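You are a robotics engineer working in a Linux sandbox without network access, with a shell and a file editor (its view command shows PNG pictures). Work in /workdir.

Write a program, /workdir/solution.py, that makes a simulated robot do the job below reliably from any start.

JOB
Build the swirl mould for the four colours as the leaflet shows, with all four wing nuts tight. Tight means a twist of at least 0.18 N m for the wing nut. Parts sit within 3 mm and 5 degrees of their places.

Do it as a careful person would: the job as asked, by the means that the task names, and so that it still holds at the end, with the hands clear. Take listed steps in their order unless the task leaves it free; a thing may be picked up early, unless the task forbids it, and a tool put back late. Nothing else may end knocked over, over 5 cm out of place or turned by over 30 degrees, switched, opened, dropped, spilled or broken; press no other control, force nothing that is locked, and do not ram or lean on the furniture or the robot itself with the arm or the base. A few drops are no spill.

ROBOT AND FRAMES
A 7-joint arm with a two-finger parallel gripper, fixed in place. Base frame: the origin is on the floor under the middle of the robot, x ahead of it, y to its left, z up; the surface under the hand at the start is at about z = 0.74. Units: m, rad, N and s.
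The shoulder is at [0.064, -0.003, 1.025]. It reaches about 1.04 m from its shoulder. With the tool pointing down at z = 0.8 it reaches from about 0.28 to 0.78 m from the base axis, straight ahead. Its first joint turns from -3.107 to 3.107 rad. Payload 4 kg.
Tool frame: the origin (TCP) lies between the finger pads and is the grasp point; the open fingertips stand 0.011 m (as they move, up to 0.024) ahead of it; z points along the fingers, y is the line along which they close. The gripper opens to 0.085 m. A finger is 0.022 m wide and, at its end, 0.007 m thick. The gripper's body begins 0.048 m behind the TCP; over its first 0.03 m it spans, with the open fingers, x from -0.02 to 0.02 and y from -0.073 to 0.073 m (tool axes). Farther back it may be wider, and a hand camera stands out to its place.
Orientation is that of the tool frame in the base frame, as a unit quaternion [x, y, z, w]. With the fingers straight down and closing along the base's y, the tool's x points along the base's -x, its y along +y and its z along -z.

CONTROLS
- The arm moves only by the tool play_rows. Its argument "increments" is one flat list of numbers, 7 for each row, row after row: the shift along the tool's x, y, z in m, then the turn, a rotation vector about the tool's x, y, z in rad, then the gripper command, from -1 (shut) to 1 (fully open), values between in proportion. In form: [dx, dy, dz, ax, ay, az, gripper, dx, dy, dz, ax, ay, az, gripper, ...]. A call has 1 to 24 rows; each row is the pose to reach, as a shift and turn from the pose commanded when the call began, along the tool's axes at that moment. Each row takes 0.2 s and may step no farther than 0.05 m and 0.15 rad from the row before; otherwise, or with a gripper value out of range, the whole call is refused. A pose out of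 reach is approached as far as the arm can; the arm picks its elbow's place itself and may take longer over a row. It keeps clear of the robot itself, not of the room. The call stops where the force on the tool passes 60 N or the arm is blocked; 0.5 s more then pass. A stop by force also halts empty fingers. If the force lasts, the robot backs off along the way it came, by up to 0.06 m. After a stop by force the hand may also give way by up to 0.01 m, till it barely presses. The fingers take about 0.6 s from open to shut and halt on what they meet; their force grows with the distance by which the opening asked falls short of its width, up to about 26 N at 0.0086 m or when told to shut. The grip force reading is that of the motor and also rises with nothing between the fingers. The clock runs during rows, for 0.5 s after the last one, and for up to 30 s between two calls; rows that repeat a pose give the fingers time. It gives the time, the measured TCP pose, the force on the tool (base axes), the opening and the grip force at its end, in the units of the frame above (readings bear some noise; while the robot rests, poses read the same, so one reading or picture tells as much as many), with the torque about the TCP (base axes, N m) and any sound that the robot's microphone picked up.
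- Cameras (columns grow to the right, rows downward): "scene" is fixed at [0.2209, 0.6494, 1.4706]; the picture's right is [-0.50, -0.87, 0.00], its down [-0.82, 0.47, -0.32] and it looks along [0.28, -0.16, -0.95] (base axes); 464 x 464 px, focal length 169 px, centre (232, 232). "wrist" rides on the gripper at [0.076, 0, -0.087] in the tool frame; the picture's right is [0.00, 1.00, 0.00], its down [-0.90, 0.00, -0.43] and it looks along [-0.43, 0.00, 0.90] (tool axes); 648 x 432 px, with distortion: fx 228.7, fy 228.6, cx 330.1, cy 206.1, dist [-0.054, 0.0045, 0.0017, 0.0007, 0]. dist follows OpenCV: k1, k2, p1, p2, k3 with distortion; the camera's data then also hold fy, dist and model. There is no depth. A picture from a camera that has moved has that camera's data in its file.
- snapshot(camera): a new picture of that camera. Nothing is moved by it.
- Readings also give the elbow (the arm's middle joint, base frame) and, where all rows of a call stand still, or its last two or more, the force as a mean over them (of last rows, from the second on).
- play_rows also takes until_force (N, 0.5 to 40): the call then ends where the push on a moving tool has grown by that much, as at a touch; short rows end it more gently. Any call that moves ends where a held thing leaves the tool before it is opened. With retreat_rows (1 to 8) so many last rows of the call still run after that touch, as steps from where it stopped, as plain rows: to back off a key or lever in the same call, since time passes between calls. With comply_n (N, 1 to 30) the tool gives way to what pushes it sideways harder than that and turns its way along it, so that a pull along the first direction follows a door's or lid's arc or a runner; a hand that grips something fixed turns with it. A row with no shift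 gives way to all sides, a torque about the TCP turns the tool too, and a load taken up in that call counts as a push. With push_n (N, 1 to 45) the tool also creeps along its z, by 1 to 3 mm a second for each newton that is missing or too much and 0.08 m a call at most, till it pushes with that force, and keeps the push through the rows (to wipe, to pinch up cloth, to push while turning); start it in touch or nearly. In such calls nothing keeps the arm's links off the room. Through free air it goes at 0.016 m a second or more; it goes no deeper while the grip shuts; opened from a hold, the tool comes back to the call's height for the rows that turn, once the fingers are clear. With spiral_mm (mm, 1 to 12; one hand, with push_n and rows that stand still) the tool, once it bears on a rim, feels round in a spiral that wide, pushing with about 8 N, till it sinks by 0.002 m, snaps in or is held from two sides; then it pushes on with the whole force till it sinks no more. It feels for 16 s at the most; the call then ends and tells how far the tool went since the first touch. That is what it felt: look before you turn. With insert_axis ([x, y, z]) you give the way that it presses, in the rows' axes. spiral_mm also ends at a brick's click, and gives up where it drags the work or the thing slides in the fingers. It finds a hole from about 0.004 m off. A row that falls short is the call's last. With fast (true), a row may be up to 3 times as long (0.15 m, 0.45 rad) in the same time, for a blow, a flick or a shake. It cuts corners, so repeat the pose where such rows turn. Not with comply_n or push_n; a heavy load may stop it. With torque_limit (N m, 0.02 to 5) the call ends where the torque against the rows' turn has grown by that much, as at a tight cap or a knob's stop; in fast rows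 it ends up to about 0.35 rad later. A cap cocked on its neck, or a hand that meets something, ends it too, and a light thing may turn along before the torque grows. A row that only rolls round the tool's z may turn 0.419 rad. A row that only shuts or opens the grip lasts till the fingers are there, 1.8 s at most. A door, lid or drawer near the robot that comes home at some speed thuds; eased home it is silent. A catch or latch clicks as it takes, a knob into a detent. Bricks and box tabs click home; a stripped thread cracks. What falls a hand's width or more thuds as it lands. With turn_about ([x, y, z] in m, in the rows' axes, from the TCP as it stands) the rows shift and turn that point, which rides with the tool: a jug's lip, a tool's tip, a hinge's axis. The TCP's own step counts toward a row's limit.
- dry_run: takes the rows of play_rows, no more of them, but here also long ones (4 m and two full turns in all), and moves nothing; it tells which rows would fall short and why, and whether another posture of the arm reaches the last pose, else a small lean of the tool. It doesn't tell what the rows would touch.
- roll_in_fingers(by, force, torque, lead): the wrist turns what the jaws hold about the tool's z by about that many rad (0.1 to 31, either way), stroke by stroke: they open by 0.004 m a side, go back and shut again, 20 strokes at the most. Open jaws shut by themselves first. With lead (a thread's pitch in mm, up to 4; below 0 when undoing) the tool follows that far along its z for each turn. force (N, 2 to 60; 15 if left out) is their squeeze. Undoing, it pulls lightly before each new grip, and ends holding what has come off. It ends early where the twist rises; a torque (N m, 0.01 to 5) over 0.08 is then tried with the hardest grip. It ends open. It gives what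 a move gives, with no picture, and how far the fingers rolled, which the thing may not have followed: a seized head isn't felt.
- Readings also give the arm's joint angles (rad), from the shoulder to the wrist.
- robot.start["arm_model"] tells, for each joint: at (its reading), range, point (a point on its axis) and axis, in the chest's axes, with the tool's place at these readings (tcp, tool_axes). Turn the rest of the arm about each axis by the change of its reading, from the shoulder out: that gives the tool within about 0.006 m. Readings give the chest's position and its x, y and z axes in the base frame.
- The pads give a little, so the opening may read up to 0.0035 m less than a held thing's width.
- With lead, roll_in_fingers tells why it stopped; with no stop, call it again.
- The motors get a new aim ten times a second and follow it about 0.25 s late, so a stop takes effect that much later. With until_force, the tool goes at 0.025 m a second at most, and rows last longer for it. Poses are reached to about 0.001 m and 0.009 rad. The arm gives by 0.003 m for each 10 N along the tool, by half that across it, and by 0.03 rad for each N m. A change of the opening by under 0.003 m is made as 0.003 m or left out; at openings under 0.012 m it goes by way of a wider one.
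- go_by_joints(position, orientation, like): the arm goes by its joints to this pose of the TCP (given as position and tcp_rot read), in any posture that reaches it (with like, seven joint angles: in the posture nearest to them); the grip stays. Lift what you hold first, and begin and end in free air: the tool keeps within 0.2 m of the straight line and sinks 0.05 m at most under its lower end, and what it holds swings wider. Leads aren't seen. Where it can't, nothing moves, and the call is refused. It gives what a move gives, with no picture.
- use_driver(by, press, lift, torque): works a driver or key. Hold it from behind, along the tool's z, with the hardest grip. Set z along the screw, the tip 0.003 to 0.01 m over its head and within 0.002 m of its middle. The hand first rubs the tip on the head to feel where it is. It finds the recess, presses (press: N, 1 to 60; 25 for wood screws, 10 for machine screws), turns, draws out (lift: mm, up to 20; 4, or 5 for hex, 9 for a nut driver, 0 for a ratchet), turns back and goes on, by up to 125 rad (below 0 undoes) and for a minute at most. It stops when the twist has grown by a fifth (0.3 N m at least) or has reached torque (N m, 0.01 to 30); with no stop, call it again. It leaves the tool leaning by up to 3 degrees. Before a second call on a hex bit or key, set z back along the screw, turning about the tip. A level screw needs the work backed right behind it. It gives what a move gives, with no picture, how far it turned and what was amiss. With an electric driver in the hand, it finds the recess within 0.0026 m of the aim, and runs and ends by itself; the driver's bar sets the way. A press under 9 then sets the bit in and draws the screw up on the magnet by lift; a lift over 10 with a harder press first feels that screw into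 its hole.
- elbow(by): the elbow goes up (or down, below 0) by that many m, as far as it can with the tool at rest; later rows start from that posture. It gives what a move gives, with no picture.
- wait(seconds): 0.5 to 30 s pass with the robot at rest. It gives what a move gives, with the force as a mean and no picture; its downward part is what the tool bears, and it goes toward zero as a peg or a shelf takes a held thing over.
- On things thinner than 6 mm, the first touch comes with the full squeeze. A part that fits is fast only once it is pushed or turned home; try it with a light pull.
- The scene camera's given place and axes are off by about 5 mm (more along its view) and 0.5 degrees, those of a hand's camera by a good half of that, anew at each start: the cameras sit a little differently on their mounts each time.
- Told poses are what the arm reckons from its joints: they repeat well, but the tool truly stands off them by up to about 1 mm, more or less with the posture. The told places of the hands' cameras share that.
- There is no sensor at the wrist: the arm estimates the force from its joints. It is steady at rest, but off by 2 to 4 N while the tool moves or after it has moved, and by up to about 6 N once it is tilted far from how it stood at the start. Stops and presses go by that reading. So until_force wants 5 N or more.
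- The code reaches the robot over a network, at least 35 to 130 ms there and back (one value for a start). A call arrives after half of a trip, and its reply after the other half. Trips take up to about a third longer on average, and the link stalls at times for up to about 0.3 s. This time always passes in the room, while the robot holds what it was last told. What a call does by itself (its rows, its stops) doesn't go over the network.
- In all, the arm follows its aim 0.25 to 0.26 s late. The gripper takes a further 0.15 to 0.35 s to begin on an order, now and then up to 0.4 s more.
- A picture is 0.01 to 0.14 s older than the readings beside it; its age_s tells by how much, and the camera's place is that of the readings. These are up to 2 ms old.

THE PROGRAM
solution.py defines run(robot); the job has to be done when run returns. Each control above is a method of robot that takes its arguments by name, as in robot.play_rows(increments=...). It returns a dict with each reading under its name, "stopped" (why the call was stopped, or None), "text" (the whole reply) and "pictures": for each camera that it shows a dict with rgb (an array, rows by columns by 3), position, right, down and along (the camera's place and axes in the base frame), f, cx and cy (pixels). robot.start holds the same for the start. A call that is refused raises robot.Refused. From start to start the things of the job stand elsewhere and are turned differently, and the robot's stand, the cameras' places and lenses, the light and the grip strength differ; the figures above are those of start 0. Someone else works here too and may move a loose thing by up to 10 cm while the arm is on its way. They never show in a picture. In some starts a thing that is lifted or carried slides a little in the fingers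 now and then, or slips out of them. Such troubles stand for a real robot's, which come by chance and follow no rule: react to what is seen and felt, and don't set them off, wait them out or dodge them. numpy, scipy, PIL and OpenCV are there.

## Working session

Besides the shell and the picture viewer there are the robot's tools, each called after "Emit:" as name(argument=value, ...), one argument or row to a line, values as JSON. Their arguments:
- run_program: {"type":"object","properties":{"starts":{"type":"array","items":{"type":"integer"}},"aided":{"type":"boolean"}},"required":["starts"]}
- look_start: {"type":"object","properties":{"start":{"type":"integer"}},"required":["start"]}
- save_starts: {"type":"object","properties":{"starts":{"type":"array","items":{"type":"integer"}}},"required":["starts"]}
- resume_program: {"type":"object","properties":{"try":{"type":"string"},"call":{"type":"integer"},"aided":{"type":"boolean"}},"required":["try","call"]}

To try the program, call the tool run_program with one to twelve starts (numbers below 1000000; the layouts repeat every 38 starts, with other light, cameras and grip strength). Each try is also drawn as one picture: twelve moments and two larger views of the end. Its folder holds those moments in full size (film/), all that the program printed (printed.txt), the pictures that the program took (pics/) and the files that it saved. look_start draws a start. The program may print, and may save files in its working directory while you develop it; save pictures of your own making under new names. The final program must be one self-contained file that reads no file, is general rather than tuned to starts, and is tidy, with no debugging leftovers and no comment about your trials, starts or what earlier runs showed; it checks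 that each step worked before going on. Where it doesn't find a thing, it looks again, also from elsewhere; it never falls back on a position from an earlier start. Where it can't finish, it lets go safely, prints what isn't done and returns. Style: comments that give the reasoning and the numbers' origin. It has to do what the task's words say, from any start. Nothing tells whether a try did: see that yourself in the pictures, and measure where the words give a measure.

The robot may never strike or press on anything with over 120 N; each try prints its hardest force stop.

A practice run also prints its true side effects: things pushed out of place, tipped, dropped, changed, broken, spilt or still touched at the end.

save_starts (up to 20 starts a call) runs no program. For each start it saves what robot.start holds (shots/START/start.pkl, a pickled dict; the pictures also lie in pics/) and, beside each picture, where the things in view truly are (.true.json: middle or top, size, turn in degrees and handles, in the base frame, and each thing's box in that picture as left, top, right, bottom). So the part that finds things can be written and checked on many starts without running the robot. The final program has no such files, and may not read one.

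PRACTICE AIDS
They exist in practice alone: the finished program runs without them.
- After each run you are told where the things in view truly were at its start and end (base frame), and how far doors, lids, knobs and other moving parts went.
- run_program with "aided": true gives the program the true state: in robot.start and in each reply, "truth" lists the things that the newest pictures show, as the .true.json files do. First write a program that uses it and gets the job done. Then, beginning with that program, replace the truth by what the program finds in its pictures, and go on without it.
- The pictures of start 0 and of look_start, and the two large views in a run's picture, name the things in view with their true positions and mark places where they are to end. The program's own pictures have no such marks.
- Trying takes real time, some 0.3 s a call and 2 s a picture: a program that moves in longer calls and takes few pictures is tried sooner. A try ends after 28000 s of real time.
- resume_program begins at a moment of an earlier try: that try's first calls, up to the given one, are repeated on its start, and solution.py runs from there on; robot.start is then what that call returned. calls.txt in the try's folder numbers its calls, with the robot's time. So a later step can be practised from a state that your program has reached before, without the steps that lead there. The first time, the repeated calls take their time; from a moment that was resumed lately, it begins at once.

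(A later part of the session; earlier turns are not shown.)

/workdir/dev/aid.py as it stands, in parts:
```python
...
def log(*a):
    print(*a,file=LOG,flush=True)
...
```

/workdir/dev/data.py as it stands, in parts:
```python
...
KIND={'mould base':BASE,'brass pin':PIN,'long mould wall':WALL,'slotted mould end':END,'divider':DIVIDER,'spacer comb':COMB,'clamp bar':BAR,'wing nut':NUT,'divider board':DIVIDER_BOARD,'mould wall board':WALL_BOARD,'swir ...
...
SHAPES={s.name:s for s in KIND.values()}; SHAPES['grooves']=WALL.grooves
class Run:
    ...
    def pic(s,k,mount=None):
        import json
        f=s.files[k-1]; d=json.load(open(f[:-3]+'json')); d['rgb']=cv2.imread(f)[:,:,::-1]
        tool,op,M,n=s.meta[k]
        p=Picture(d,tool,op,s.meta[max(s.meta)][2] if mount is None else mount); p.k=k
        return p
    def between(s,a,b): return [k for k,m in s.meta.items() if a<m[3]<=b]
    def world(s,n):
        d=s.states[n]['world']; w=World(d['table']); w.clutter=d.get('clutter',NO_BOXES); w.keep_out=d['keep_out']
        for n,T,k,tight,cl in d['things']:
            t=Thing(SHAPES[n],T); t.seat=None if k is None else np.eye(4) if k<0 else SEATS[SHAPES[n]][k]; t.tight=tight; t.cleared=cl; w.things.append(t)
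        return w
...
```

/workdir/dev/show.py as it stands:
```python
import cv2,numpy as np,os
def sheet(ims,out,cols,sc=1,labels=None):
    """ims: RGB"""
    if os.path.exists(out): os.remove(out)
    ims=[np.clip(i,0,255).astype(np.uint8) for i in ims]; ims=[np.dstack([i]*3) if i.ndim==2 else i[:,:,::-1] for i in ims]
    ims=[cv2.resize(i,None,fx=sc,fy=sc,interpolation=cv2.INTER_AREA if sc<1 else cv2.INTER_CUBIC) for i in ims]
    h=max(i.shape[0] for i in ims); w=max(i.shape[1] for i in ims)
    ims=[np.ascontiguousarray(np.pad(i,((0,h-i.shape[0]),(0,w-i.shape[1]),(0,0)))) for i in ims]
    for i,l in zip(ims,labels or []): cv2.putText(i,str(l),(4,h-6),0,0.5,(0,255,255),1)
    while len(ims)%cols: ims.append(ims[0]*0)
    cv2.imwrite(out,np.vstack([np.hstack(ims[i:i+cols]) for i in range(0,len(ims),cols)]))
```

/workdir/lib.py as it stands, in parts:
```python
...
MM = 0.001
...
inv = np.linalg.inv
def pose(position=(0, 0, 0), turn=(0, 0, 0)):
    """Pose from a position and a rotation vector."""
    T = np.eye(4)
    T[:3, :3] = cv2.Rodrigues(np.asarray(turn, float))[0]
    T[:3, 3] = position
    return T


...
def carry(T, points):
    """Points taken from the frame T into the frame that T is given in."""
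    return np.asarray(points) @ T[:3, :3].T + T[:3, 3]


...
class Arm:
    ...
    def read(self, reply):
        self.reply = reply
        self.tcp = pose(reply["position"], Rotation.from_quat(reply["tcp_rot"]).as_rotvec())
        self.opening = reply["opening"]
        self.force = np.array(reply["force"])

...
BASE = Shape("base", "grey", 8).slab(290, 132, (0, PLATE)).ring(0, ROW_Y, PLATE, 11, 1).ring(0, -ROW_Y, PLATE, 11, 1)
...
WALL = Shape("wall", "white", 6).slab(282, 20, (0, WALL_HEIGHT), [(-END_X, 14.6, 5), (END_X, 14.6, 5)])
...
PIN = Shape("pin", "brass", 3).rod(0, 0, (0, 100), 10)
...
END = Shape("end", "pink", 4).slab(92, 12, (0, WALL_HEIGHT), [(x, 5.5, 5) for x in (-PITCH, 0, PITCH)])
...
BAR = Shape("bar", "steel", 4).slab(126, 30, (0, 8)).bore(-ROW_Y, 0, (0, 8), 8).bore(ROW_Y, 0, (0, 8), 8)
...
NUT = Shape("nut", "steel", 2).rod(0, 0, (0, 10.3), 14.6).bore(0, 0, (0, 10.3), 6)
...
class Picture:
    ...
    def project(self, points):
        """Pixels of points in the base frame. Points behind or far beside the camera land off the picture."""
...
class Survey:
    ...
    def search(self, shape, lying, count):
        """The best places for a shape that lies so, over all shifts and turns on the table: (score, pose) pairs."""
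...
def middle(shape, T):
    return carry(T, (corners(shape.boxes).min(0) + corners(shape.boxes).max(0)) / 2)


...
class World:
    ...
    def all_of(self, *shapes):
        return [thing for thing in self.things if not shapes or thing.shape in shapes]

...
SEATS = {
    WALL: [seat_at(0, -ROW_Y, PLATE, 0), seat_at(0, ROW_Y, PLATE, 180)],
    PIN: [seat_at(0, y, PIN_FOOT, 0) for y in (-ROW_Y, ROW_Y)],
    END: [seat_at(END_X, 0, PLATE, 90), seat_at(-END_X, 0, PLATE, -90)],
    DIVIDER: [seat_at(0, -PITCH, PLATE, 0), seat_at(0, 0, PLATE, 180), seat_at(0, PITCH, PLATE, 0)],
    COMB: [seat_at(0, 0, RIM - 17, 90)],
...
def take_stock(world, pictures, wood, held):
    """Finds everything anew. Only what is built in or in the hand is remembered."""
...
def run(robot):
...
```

Emit:
run_program(
  starts=[1,3,5,8],
  aided=true,
)

```text
start 1: the program ran to its end; ended at 1213 s after 522 calls; force stops 0; side effects: none; picture: runs/025_start1/film.png
truly, at the start (base frame, m): mould base middle [0.504, 0.521, 0.796], turned -40.0 degrees; brass pin middle [0.191, 0.493, 0.798], turned -44.0 degrees; brass pin middle [0.233, 0.536, 0.798], turned -44.0 degrees; long mould wall middle [0.07, 0.76, 0.78], turned -93.0 degrees; long mould wall middle [0.182, 0.662, 0.783], turned 46.0 degrees; slotted mould end middle [0.176, 0.563, 0.783], turned 46.0 degrees; slotted mould end middle [0.281, 0.67, 0.783], turned 46.0 degrees; divider middle [0.642, 0.201, 0.796], turned 45.0 degrees; divider middle [0.669, 0.174, 0.796], turned -135.0 degrees; divider middle [0.696, 0.147, 0.796], turned 45.0 degrees; spacer comb middle [0.32, 0.625, 0.762], turned 46.0 degrees; clamp bar middle [0.605, 0.336, 0.76], turned -45.0 degrees; clamp bar middle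 [0.651, 0.29, 0.76], turned -45.0 degrees; wing nut middle [0.393, 0.229, 0.747], turned 34.0 degrees; wing nut middle [0.586, 0.221, 0.755], turned 174.0 degrees; wing nut middle [0.351, 0.492, 0.747], turned 133.0 degrees
truly, at the end (base frame, m): mould base middle [0.504, 0.521, 0.796], turned -40.0 degrees; brass pin middle [0.191, 0.493, 0.798], turned -58.0 degrees; brass pin middle [0.306, 0.497, 0.745], turned -86.0 degrees; long mould wall middle [0.07, 0.76, 0.78], turned -93.0 degrees; long mould wall middle [0.182, 0.665, 0.783], turned 46.0 degrees; slotted mould end middle [0.176, 0.564, 0.783], turned 45.0 degrees; slotted mould end middle [0.395, 0.616, 0.767], turned 47.0 degrees; divider middle [0.652, 0.211, 0.796], turned 45.0 degrees; divider middle [0.669, 0.174, 0.796], turned -135.0 degrees; divider middle [0.696, 0.147, 0.796], turned 45.0 degrees; spacer comb middle [0.46, 0.554, 0.774], turned 46.0 degrees; clamp bar middle [0.605, 0.336, 0.76], turned -44.0 degrees; clamp bar middle [0.651, 0.29, 0.76], turned -45.0 degrees; wing nut middle [0.361, 0.477, 0.747], turned 123.0 degrees; wing nut middle [0.345, 0.299, 0.747], turned -20.0 degrees; mould wall board middle [0.203, 0.641, 0.756], turned -44.0 degrees

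start 3: the program ran to its end; ended at 1229 s after 546 calls; force stops 0; side effects: swirl end0 was dropped, not set down; swirl end1 was dropped, not set down; swirl divider1 was dropped, not set down; swirl pin0 was dropped, not set down; picture: runs/025_start3/film.png
truly, at the start (base frame, m): mould base middle [0.532, 0.408, 0.796], turned -41.0 degrees; brass pin middle [0.229, 0.396, 0.798], turned -40.0 degrees; brass pin middle [0.267, 0.442, 0.798], turned -40.0 degrees; long mould wall middle [0.132, 0.693, 0.781], turned -84.0 degrees; long mould wall middle [0.206, 0.564, 0.783], turned 50.0 degrees; slotted mould end middle [0.208, 0.465, 0.783], turned 50.0 degrees; slotted mould end middle [0.304, 0.581, 0.783], turned 50.0 degrees; divider middle [0.677, 0.095, 0.796], turned 45.0 degrees; divider middle [0.704, 0.068, 0.796], turned -135.0 degrees; divider middle [0.731, 0.041, 0.796], turned 45.0 degrees; spacer comb middle [0.355, 0.282, 0.754], turned -77.0 degrees; clamp bar middle [0.641, 0.23, 0.76], turned -45.0 degrees; clamp bar middle [0.687, 0.184, 0.76], turned -45.0 degrees; wing nut middle [0.79, -0.021, 0.747], turned 75.0 degrees; mould wall board middle [0.229, 0.545, 0.756], turned -40.0 degrees
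truly, at the end (base frame, m): mould base middle [0.532, 0.408, 0.796], turned -41.0 degrees; brass pin middle [0.352, 0.416, 0.745], turned -80.0 degrees; brass pin middle [0.236, 0.403, 0.778], turned -38.0 degrees; long mould wall middle [0.132, 0.693, 0.781], turned -84.0 degrees; long mould wall middle [0.204, 0.564, 0.783], turned 51.0 degrees; slotted mould end middle [0.534, 0.402, 0.795], turned 50.0 degrees; slotted mould end middle [0.427, 0.536, 0.759], turned 50.0 degrees; divider middle [0.677, 0.095, 0.796], turned 45.0 degrees; divider middle [0.653, 0.25, 0.768], turned -94.0 degrees; divider middle [0.731, 0.041, 0.796], turned 45.0 degrees; spacer comb middle [0.504, 0.307, 0.756], turned -58.0 degrees; clamp bar middle [0.626, 0.326, 0.764], turned -41.0 degrees; clamp bar middle [0.687, 0.184, 0.76], turned -43.0 degrees; wing nut middle [0.79, -0.021, 0.747], turned 75.0 degrees; mould wall board middle [0.229, 0.545, 0.756], turned -40.0 degrees; swirl mould leaflet middle [0.654, 0.566, 0.873], turned -48.0 degrees

start 5: the program ran to its end; ended at 1240 s after 543 calls; force stops 0; side effects: swirl end1 was dropped, not set down; swirl comb was dropped, not set down; swirl bar0 was dropped, not set down; swirl pin0 was dropped, not set down; picture: runs/025_start5/film.png
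truly, at the start (base frame, m): mould base middle [0.779, 0.013, 0.796], turned -96.0 degrees; brass pin middle [0.518, 0.216, 0.798], turned -88.0 degrees; brass pin middle [0.578, 0.218, 0.798], turned -88.0 degrees; long mould wall middle [0.752, 0.547, 0.775], turned 28.0 degrees; long mould wall middle [0.628, 0.345, 0.783], turned 2.0 degrees; slotted mould end middle [0.555, 0.277, 0.783], turned 2.0 degrees; slotted mould end middle [0.705, 0.283, 0.783], turned 2.0 degrees; divider middle [0.646, -0.312, 0.796], turned 0.0 degrees; divider middle [0.646, -0.35, 0.796], turned -180.0 degrees; divider middle [0.646, -0.388, 0.796], turned 0.0 degrees; spacer comb middle [0.659, 0.427, 0.762], turned -170.0 degrees; clamp bar middle [0.716, -0.19, 0.76], turned -90.0 degrees; clamp bar middle [0.716, -0.255, 0.76], turned -90.0 degrees; wing nut middle [0.596, 0.134, 0.747], turned -85.0 degrees; wing nut middle [0.628, -0.252, 0.755], turned -108.0 degrees; wing nut middle [0.505, -0.045, 0.747], turned 50.0 degrees
truly, at the end (base frame, m): mould base middle [0.779, 0.013, 0.796], turned -96.0 degrees; brass pin middle [0.533, -0.075, 0.745], turned 46.0 degrees; brass pin middle [0.523, 0.195, 0.753], turned -57.0 degrees; long mould wall middle [0.752, 0.547, 0.775], turned 28.0 degrees; long mould wall middle [0.664, 0.109, 0.777], turned -55.0 degrees; slotted mould end middle [0.555, 0.277, 0.783], turned 2.0 degrees; slotted mould end middle [0.791, 0.123, 0.766], turned 111.0 degrees; divider middle [0.646, -0.31, 0.796], turned 0.0 degrees; divider middle [0.646, -0.388, 0.796], turned 0.0 degrees; spacer comb middle [0.747, 0.213, 0.762], turned -164.0 degrees; clamp bar middle [0.716, -0.189, 0.76], turned -89.0 degrees; clamp bar middle [0.716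, -0.255, 0.76], turned -90.0 degrees; wing nut middle [0.596, 0.134, 0.747], turned -85.0 degrees; wing nut middle [0.495, -0.065, 0.747], turned -27.0 degrees; divider board middle [0.646, -0.285, 0.753], turned -90.0 degrees; mould wall board middle [0.629, 0.315, 0.756], turned -88.0 degrees

start 8: the program ran to its end; ended at 1226 s after 542 calls; force stops 0; side effects: swirl nut2 on the floor; swirl pin0 was dropped, not set down; swirl end1 was dropped, not set down; swirl wall1 was dropped, not set down; swirl end0 was dropped, not set down; swirl divider2 was dropped, not set down; picture: runs/025_start8/film.png
truly, at the start (base frame, m): mould base middle [0.5, 0.52, 0.796], turned -50.0 degrees; brass pin middle [0.186, 0.515, 0.798], turned -49.0 degrees; brass pin middle [0.231, 0.554, 0.798], turned -49.0 degrees; long mould wall middle [0.139, 0.774, 0.783], turned 61.0 degrees; long mould wall middle [0.19, 0.684, 0.783], turned 41.0 degrees; slotted mould end middle [0.176, 0.586, 0.783], turned 41.0 degrees; slotted mould end middle [0.289, 0.685, 0.783], turned 41.0 degrees; divider middle [0.642, 0.201, 0.796], turned 45.0 degrees; divider middle [0.669, 0.174, 0.796], turned -135.0 degrees; divider middle [0.696, 0.147, 0.796], turned 45.0 degrees; spacer comb middle [0.324, 0.341, 0.754], turned -171.0 degrees; clamp bar middle [0.605, 0.336, 0.76], turned -45.0 degrees; clamp bar middle [0.651, 0.29, 0.76], turned -45.0 degrees; wing nut middle [0.767, 0.277, 0.755], turned -87.0 degrees; wing nut middle [0.573, 0.217, 0.755], turned 153.0 degrees; wing nut middle [0.382, 0.272, 0.747], turned -136.0 degrees
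truly, at the end (base frame, m): mould base middle [0.5, 0.52, 0.796], turned -50.0 degrees; brass pin middle [0.216, 0.521, 0.798], turned -36.0 degrees; brass pin middle [0.231, 0.554, 0.798], turned -49.0 degrees; long mould wall middle [0.139, 0.774, 0.782], turned 61.0 degrees; long mould wall middle [0.365, 0.722, 0.763], turned -6.0 degrees; slotted mould end middle [0.48, 0.41, 0.759], turned 40.0 degrees; slotted mould end middle [0.324, 0.629, 0.757], turned 84.0 degrees; divider middle [0.642, 0.201, 0.796], turned 45.0 degrees; divider middle [0.57, 0.387, 0.769], turned -87.0 degrees; divider middle [0.737, 0.104, 0.746], turned 43.0 degrees; spacer comb middle [0.483, 0.539, 0.774], turned -144.0 degrees; clamp bar middle [0.581, 0.424, 0.764], turned -49.0 degrees; clamp bar middle [0.651, 0.29, 0.76], turned -45.0 degrees; wing nut middle [0.767, 0.278, 0.755], turned -87.0 degrees; mould wall board middle [0.209, 0.662, 0.756], turned -49.0 degrees
```

```bash
cd /workdir; for s in 1 3 5 8; do echo "-- $s"; grep -E 'DROPPED|INJECT|TROUBLE|STOCK|Error' runs/025_start$s/log.txt | grep -v 'injected drop' | sed 's/=== //' | cut -c1-70 | tr '\n' ';' | sed 's/INJECT/\nI/g; s/DROPPED/D/g; s/STOCK/S/g'; echo; done
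```

```text
-- 1
S complete;
I row 11;S complete;D nut [0.503, 0.188, 0.755] tilt 90 found 1;
I row 3;S complete;D bar [0.605, 0.336, 0.76] tilt 0 found 0;
I row 2;S complete;D divider [0.651, 0.209, 0.796] tilt 0 found 0;
I row 8;S comb:0;D comb [0.46, 0.554, 0.774] tilt 0 found 999;TROUBLE the arm did not get where it should (it fell short);
I row 4;S end:1;D end [0.395, 0.616, 0.767] tilt 57 found 226;
I row 2;S comb:0;D pin [0.191, 0.493, 0.798] tilt 0 found 1;
I row 1;S comb:0;D wall [0.182, 0.665, 0.783] tilt 0 found 1;
I row 1;S end:1 comb:0;D divider [0.652, 0.211, 0.796] tilt 0 found 1;
I row 2;S end:1 comb:0;D end [0.176, 0.564, 0.783] tilt 0 found 1;
I row 4;S end:1 comb:0;D pin [0.306, 0.497, 0.745] tilt 90 found 0;
-- 3
S complete;
I row 11;S complete;D nut [0.529, 0.297, 0.746] tilt 117 found 1;TROUBLE the bar does not show in its seat;S bar:1;D bar [0.627, 0.325, 0.764] tilt 0 found 152;
I row 3;S bar:1;D divider [0.7, 0.064, 0.796] tilt 0 found 0;
I row 2;S bar:1 nut:3;D comb [0.504, 0.307, 0.756] tilt 114 found 3;
I row 7;S bar:1 nut:3;D end [0.427, 0.536, 0.759] tilt 68 found 10;
I row 4;S bar:1 nut:3;D pin [0.352, 0.416, 0.745] tilt 90 found 1;TROUBLE the arm did not get where it should (stopped in row 4: the hel;S bar:1 nut:3;D wall [0.204, 0.564, 0.783] tilt 0 found 1;
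I row 12;S divider:2 bar:1 nut:3;D divider [0.653, 0.25, 0.768] tilt 91 found 159;
I row 12;S end:1 divider:2 bar:1 nut:3;D end [0.534, 0.402, 0.795] tilt 0 found 176;
I row 1;S pin:1 end:1 divider:2 bar:1 nut:3;D pin [0.236, 0.403, 0.778] tilt 90 found 121;
-- 5
S complete;
I row 2;S complete;D nut [0.513, -0.051, 0.747] tilt 90 found 1;
I row 2;S complete;D bar [0.716, -0.189, 0.76] tilt 0 found 0;TROUBLE the arm did not get where it should (stopped in row 4: the hel;
I row 7;S complete;D divider [0.644, -0.35, 0.796] tilt 0 found 0;
I row 9;S complete;D comb [0.748, 0.213, 0.762] tilt 0 found 1;
I row 4;S complete;D end [0.713, 0.261, 0.783] tilt 0 found 1;
I row 0;S complete;D pin [0.523, 0.195, 0.753] tilt 90 found 1;
I row 12;S complete;D wall [0.664, 0.109, 0.777] tilt 90 found 20;
I row 0;S wall:1 divider:2 nut:3;D divider [0.641, -0.323, 0.804] tilt 35 found 15;
I row 7;S wall:1 end:1 divider:2 nut:3;D end [0.791, 0.123, 0.766] tilt 90 found 282;
I row 7;S wall:1 end:1 divider:2;D pin [0.533, -0.075, 0.745] tilt 90 found 0;
-- 8
S complete;
I row 4;S nut:3;D nut [0.767, 0.277, 0.755] tilt 90 found 3;TROUBLE the bar does not show in its seat;S bar:1 nut:3;D bar [0.581, 0.424, 0.764] tilt 0 found 151;
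I row 11;S divider:2 bar:1 nut:3;D divider [0.57, 0.387, 0.769] tilt 85 found 201;
I row 11;S comb:0 bar:1 nut:3;D comb [0.489, 0.535, 0.774] tilt 0 found 999;
I row 1;S bar:1;D end [0.311, 0.664, 0.76] tilt 101 found 2;
I row 7;S comb:0 bar:1;D pin [0.216, 0.522, 0.798] tilt 0 found 0;
I row 6;S comb:0 bar:1 nut:3;D wall [0.365, 0.722, 0.763] tilt 101 found 8;
I row 3;S comb:0 bar:1 nut:3;D divider [0.737, 0.104, 0.746] tilt 95 found 2;
I row 10;S comb:0 bar:1 nut:3;D end [0.48, 0.41, 0.759] tilt 90 found 8;
I row 2;S comb:0 bar:1 nut:3;D pin [0.216, 0.521, 0.798] tilt 0 found 0;
```

```bash
cd /workdir/dev; cat > t_lab.py <<'EOF'
from data import *
import re,ast
def cases(name):
    r=Run(name); L=open(r.dir+'/log.txt').read().split('\n'); out=[]; n=0; rnd=None
    for i,l in enumerate(L):
        if l.startswith('#'): n=int(l[1:].split()[0])
        if l.startswith('=== ROUND'): rnd=n
        m=re.match(r'=== DROPPED (\w+) (\[.*?\]) tilt (\d+) found (\d+)',l)
        if m:
            ks=r.between(rnd,n); close=[k for k in (ks[-1]+1,ks[-1]+2) if k in r.meta]
            out.append(dict(run=r,name=name,shape=SHAPES[m[1]],centre=np.array(ast.literal_eval(m[2])),tilt=int(m[3]),found=int(m[4]),round=rnd,ks=ks,close=close))
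    return out
def crop(p,c,h=70,sc=2.5):
    u=p.project(np.array([c]))[0].astype(int); im=np.pad(p.rgb,((h,h),(h,h),(0,0)))
    u=np.clip(u,0,(647,431)); return cv2.resize(im[u[1]:u[1]+2*h,u[0]:u[0]+2*h],None,fx=sc,fy=sc,interpolation=cv2.INTER_CUBIC)
if __name__=='__main__':
    ims=[];lab=[]
    for s in sys.argv[1:]:
        for c in cases(s):
            if c['found']>2 and c['close']:
                ims.append(crop(c['run'].pic(c['close'][-1]),c['centre'],100,1.4)); lab.append(f"{s[-2:]} {c['shape'].name} {c['tilt']} f{c['found']}")
    sheet(ims,'/workdir/v.png',5,1,lab)
EOF
python t_lab.py 025_start1 025_start3 025_start5 025_start8
```

```text
(no output)
```

View /workdir/v.png

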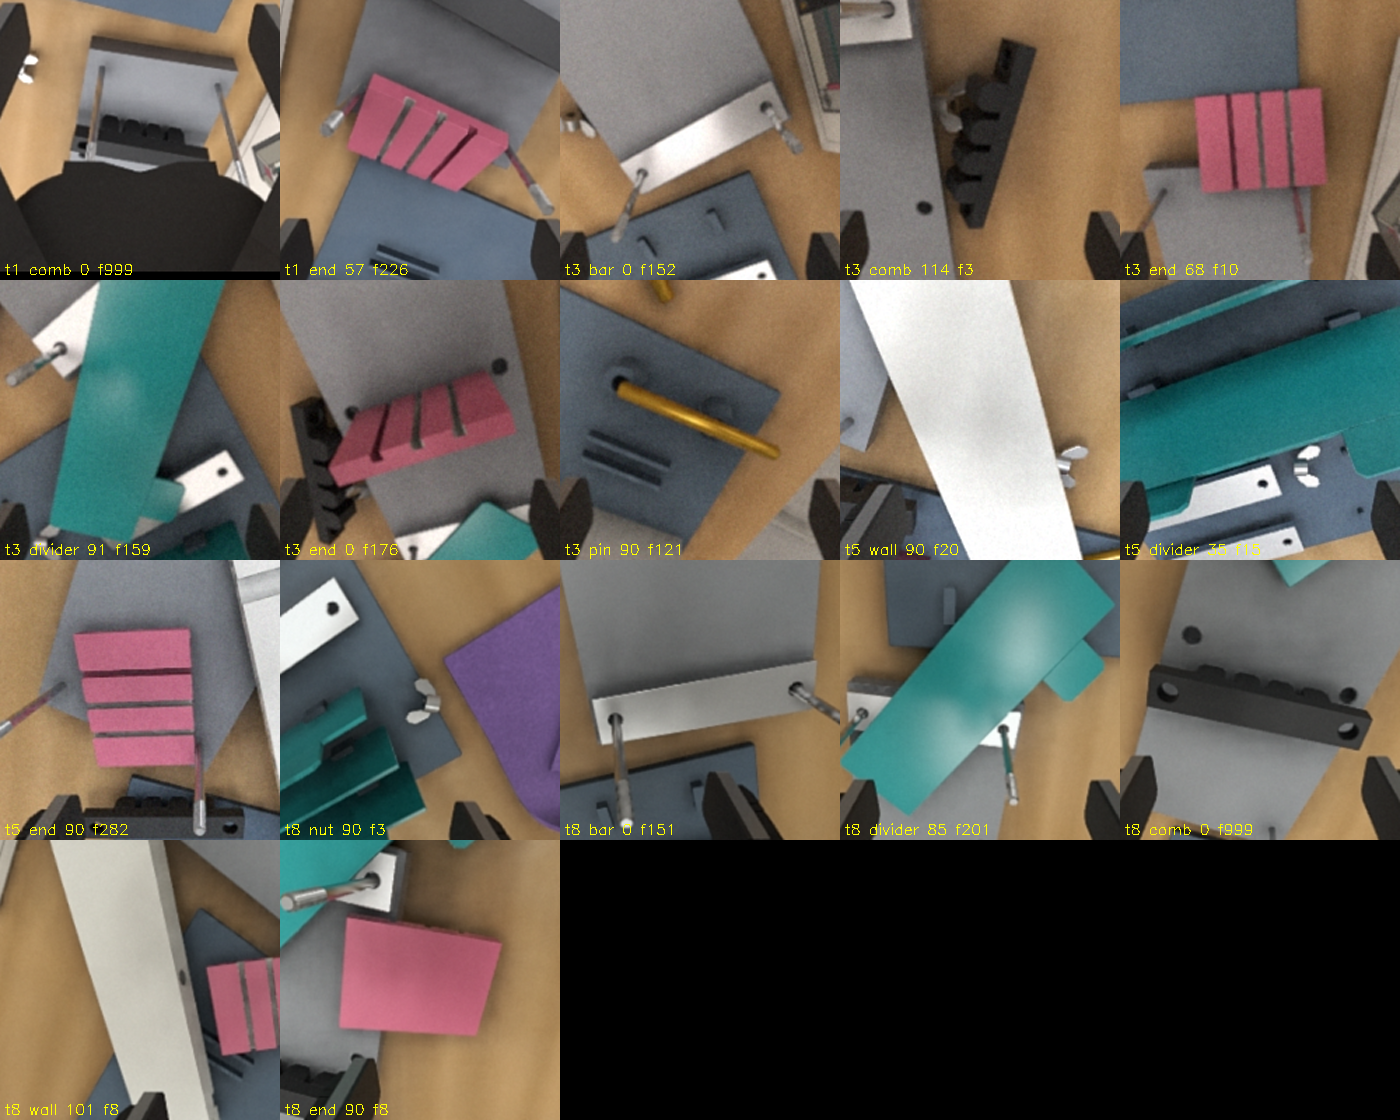

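```bash
cd /workdir; python - <<'EOF'
import glob,re
for f in sorted(glob.glob('runs/*/log.txt')):
    L=open(f).read().split('\n'); takes=0; ev=[]
    for i,l in enumerate(L):
        if l.startswith('=== take'): takes+=1; what=l.split()[2]; i0=i
        if l.startswith('#') and 'the held' in l and takes:
            g=[x for x in L[i0:i] if x.startswith('#') and 'play_rows' in x]
            k=[j for j,x in enumerate(g) if float(re.search(r'ff=([-\d.]+)',x)[1])>15]
            if not k: continue
            t0=float(re.search(r't=([\d.]+)',g[k[0]])[1]); p0=eval(re.search(r'p=(\[.*?\])',g[k[0]])[1]); p=eval(re.search(r'p=(\[.*?\])',l)[1])
            ev.append(f"{what} t+{float(re.search(r't=([\d.]+)',l)[1])-t0:.1f} dz {1000*(p[2]-p0[2]):.0f} dxy {1000*((p[0]-p0[0])**2+(p[1]-p0[1])**2)**.5:.0f}")
    if ev: print(f.split('/')[1],takes,ev)
EOF
grep -n -m1 -B8 -A3 INJECT runs/025_start8/log.txt | cut -c1-150; python - <<'EOF'
import sys; sys.path.insert(0,'/workdir/dev')
from data import *
r=Run('025_start8'); w=r.world(min(n for n,s in r.states.items() if s['world']['things']))
for t in w.things: print(t.shape.name, np.round(carry(inv(w.table),middle(t.shape,t.pose))/MM))
EOF
```

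```text
022_start48 2 ['wall t+4.8 dz 127 dxy 262']
023_start52 96 ['nut t+2.5 dz 128 dxy 1', 'nut t+4.1 dz 126 dxy 148', 'nut t+1.6 dz 36 dxy 1', 'nut t+2.5 dz 138 dxy 1', 'nut t+1.2 dz 33 dxy 1', 'nut t+6.7 dz 137 dxy 507', 'nut t+1.5 dz 34 dxy 0']
023_start55 10 ['wall t+1.6 dz 36 dxy 1', 'divider t+995.4 dz 206 dxy 693']
024_start52 17 ['pin t+1.2 dz 33 dxy 0']
024_start55 8 ['divider t+2.7 dz 128 dxy 4']
025_start1 10 ['end t+3.8 dz 128 dxy 112']
025_start3 10 ['wall t+1.5 dz 35 dxy 0']
025_start5 10 ['divider t+1.3 dz 35 dxy 0']
46-   fit nut p16 n=151 s=0.79 d=[0.3, 0.0, -0.1] [0.0, 0.4, -0.0]
47-#40 play_rows 1  t=91.2 p=[0.3649, 0.29, 0.7966] F=[2.2, 2.0, 1.2] M=[0.09, 0.32, -0.18] op=0.0573 ff=0.1 j3=-0.117  
48-#41 play_rows 6 {'until_force': 7} t=93.1 p=[0.3772, 0.2771, 0.7662] F=[2.3, 3.4, 0.0] M=[-0.31, 0.19, -0.39] op=0.0573 ff=0.1 j3=-0.082  
49-#42 play_rows 5  t=94.9 p=[0.3774, 0.2776, 0.7665] F=[1.8, 3.6, 1.4] M=[-0.23, 0.22, -0.26] op=0.0413 ff=0.1 j3=-0.084  
50-#43 play_rows 2 {'until_force': 7} t=96.1 p=[0.3773, 0.2783, 0.765] F=[0.8, 1.9, 4.0] M=[0.14, 0.28, -0.14] op=0.0413 ff=0.0 j3=-0.082 stopped in r
51-#44 play_rows 1  t=96.9 p=[0.3775, 0.2778, 0.766] F=[0.1, 2.9, 1.3] M=[-0.2, 0.02, -0.08] op=0.0413 ff=0.1 j3=-0.084  
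52-#45 play_rows 5  t=98.8 p=[0.3777, 0.2779, 0.7661] F=[1.3, 1.9, 2.9] M=[-0.11, 0.12, -0.13] op=0.0347 ff=36.1 j3=-0.079  
53-#46 play_rows 4  t=100.2 p=[0.3779, 0.2778, 0.8011] F=[1.8, 2.9, 1.0] M=[-0.29, 0.17, -0.31] op=0.0347 ff=35.8 j3=-0.108  
54:=== INJECT row 4
55-#47 play_rows 8  t=102.9 p=[0.3501, 0.314, 0.9051] F=[1.4, 0.7, 1.8] M=[0.21, 0.07, -0.01] op=0.0 ff=29.0 j3=-0.272  {'heard': 'thud, thud, thud'}
56-#48 play_rows 4  t=104.2 p=[0.3501, 0.314, 0.9052] F=[1.5, 0.7, 1.8] M=[0.21, 0.07, -0.02] op=0.0 ff=28.5 j3=-0.272  
57-=== TROUBLE the arm did not get where it should (injected drop)
base [-77.  -6.  56.]
leaflet [163.  45. 134.]
wall [-182.  330.   43.]
wall [-156.  432.   42.]
divider [-201. -333.   56.]
divider [-202. -371.   56.]
divider [-201. -409.   56.]
end [-111.  261.   43.]
end [-261.  270.   43.]
pin [-305.  212.   58.]
pin [-244.  209.   58.]
comb [-329.   -9.   14.]
bar [-132. -210.   20.]
bar [-131. -276.   20.]
nut [-240. -273.   15.]
nut [-336. -100.    8.]
nut [-365. -300.    7.]
nut [ -58. -368.   15.]
divider board [-202. -306.   13.]
wall board [-184.  300.   17.]
```

```bash
cd /workdir/dev; ls ../data | tr '\n' ' '; cat t_find.py; cat > t_hunt.py <<'EOF'
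from t_lab import *
import time
def setup(c):
    r=c['run']; w=r.world(c['round']); pics=[r.pic(k) for k in c['ks']]
    truth={}
    for k in c['ks']:
        for t in r.truth[k]:
            if t['name'] in KIND: truth[(t['name'],tuple(np.round(np.array(t['centre'])/0.004)))]=t
    tr=[]
    for t in truth.values():
        if not any(t['name']==u['name'] and np.linalg.norm(np.subtract(t['centre'],u['centre']))<0.004 for u in tr): tr.append(t)
    return r,w,pics,tr,r.states[c['round']]['wood']
def centre(t):
    P=carry(t.pose,t.shape.edges[:,0]); return middle(t.shape,t.pose)
def report(w,tr):
    o=[]
    for s in SEATS:
        T=[t for t in tr if KIND[t['name']] is s]; F=w.all_of(s)
        used=set()
        for t in T:
            d=[np.linalg.norm(centre(f)-t['centre'])/MM for f in F]
            if not d or min(d)>25: o.append(f"MISS {s.name}@{t['tilt']}"); continue
            i=int(np.argmin(d)); used.add(i); tilt=np.degrees(np.arccos(np.clip(F[i].pose[2,2],-1,1))); dt=abs(tilt-t['tilt'])
            if s in(WALL,END,PIN,BAR): dt=min(dt,abs(180-tilt-t['tilt']))
            if d[i]>4 or dt>(20 if s is NUT else 4): o.append(f"off {s.name} {d[i]:.0f}mm {tilt:.0f}/{t['tilt']}")
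        o+=[f'FALSE {s.name}' for i in range(len(F)) if i not in used]
    return ', '.join(o)
def one(a):
    c=cases(a[0])[a[1]]; r,w,pics,tr,wood=setup(c); t0=time.time()
    w.things=[t for t in w.things if t.seat is None or t.shape is BASE]
    take_stock(w,pics,wood,None)
    return f"{a[0][-2:]}.{a[1]} {c['shape'].name} {time.time()-t0:.0f}s: {report(w,tr)}"
if __name__=='__main__':
    from multiprocessing import Pool
    L=[(f'025_start{a.split(".")[0]}',int(a.split('.')[1])) for a in sys.argv[1:]]
    with Pool(2) as p:
        for o in p.imap(one,L): print(o,flush=True)
EOF
OMP_NUM_THREADS=1 python t_hunt.py 1.4 1.9 3.3 3.6 3.9 5.6 5.7 5.9 8.3 8.6 8.9
```

```text
s0.pkl s1.pkl s10.pkl s11.pkl s12.pkl s13.pkl s14.pkl s17.pkl s18.pkl s19.pkl s2.pkl s22.pkl s28.pkl s3.pkl s31.pkl s33.pkl s34.pkl s35.pkl s4.pkl s5.pkl s6.pkl s7.pkl s8.pkl s9.pkl w0.pkl w1.pkl w10.pkl w11.pkl w12.pkl w13.pkl w14.pkl w17.pkl w18.pkl w19.pkl w2.pkl w22.pkl w28.pkl w3.pkl w31.pkl w33.pkl w34.pkl w35.pkl w4.pkl w5.pkl w6.pkl w7.pkl w8.pkl w9.pkl from data import *
import time
SETS=[0,1,2,3,4,5,6,7,8,9,10,11,12,13,14,17,18,19,22,28,31,33,34,35]
def err(shape,P,th):
    best=(9,0)
    for x in th:
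        if x[0] is shape:
            opts=[x[1]@S for S in SAME.get(shape,[np.eye(4),turn_z(np.pi)] if shape is BASE else [np.eye(4)])]
            if shape is NUT and abs(x[1][2,2])<0.7: opts+=[T@half_turn('x',10.4) for T in opts]
            best=min(best,(np.linalg.norm((middle(shape,P)-middle(shape,x[1]))[:2 if 'board' in shape.name else 3]),min(gap(P,T)[1] for T in opts)))
    return best
def report(w,th):
    out=[]
    for shape,kind in KINDS.items():
        got=w.all_of(shape); o=''
        if len(got)<kind.count: o+=f' MISSING{kind.count-len(got)}'
        for t in got:
            e,a=err(shape,t.pose,th)
            if e<5 and(e>(0.01 if shape is LEAFLET else 0.004) or a>(15 if shape in(NUT,PIN) else 2)*DEG): o+=f' ({e*1000:.0f},{a/DEG:.0f})'
        if o: out.append(shape.name+o)
    return '  '.join(out)
def one(i):
    pics,th,M,d=load(i); pics=pics[:9]; t0=time.time()
    wood=wood_colour(pics); w=World(find_table(pics,wood))
    b=[x[1] for x in th if x[0] is BASE][0]; M2=calibrate(pics,M,b)
    for p in pics: p.set_mount(M2)
    take_stock(w,pics,wood); pickle.dump((w.table,w.cloth,[(t.shape.name,t.pose) for t in w.things]),open(f'/workdir/data/w{i}.pkl','wb'))
    return f'{i} '+report(w,th)+f' cloth {len(w.cloth)} {time.time()-t0:.0f}s'
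if __name__=='__main__':
    from multiprocessing import Pool
    with Pool(2) as p:
        for o in p.imap(one,[int(a) for a in sys.argv[1:]] or SETS): print(o,flush=True)
t1.4 end 32s: MISS end@57, MISS comb@0, FALSE comb
t1.9 pin 32s: MISS end@57, MISS comb@0
t3.3 comb 33s: off comb 3mm 96/114, MISS bar@0, MISS nut@65
t3.6 wall 32s: off end 5mm 77/68, MISS bar@0, MISS nut@65
t3.9 pin 35s: MISS pin@90, MISS end@0, MISS divider@91, MISS bar@0, MISS nut@65, off nut 2mm 113/90
t5.6 wall 30s: off wall 20mm 87/90
t5.7 divider 32s: MISS wall@90, off divider 15mm 0/35, MISS nut@90
t5.9 pin 30s: MISS wall@90, MISS end@90, off divider 16mm 0/35, MISS nut@90, FALSE nut
t8.3 comb 32s: off divider 9mm 86/85, MISS comb@0, MISS bar@0
t8.6 wall 33s: off wall 8mm 91/101, MISS comb@0, MISS bar@0
t8.9 pin 31s: off wall 10mm 82/101, MISS comb@0, MISS bar@0
```

```bash
cd /workdir/dev; cat > tmp.py <<'EOF'
from t_hunt import *
import cProfile,pstats
cProfile.run("print(one(('025_start8',6)))",'/tmp/p'); pstats.Stats('/tmp/p').sort_stats('cumtime').print_stats(22)
EOF
OMP_NUM_THREADS=1 python tmp.py | cut -c1-130 | grep -v '^$' | tail -24
```

```text
   List reduced from 411 to 22 due to restriction <22>
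   ncalls  tottime  percall  cumtime  percall filename:lineno(function)
        1    0.000    0.000   32.929   32.929 {built-in method builtins.exec}
        1    0.003    0.003   32.929   32.929 <string>:1(<module>)
        1    0.000    0.000   32.926   32.926 /workdir/dev/t_hunt.py:28(one)
        1    0.002    0.002   32.774   32.774 /workdir/lib.py:1431(take_stock)
       11    0.002    0.000   32.132    2.921 /workdir/lib.py:893(find)
       23    3.288    0.143   23.080    1.003 /workdir/lib.py:784(search)
     7519    0.204    0.000   16.118    0.002 {built-in method builtins.sum}
      895    0.061    0.000   15.757    0.018 /workdir/lib.py:774(share)
    11635    0.141    0.000   14.134    0.001 /workdir/lib.py:778(<genexpr>)
    34263   12.023    0.000   13.391    0.000 /workdir/lib.py:520(project)
      114    0.004    0.000    8.954    0.079 /workdir/lib.py:878(sighting)
      241    0.031    0.000    8.565    0.036 /workdir/lib.py:625(fit)
     1187    0.035    0.000    4.878    0.004 /workdir/lib.py:643(traces)
     6197    0.547    0.000    4.721    0.001 /workdir/lib.py:562(__init__)
     3936    4.294    0.001    4.294    0.001 {method 'take' of 'numpy.ndarray' objects}
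    29331    0.034    0.000    3.442    0.000 /workdir/lib.py:501(sample)
    29331    3.224    0.000    3.224    0.000 {remap}
        2    0.000    0.000    2.823    1.412 /workdir/lib.py:1418(find_board)
      227    1.372    0.006    1.852    0.008 /workdir/lib.py:608(best_change)
    24788    0.379    0.000    1.772    0.000 /workdir/lib.py:573(<genexpr>)
  660/408    1.232    0.002    1.317    0.003 /workdir/lib.py:716(likeness)
        1    0.000    0.000    1.264    1.264 /workdir/lib.py:1406(find_mould)
```

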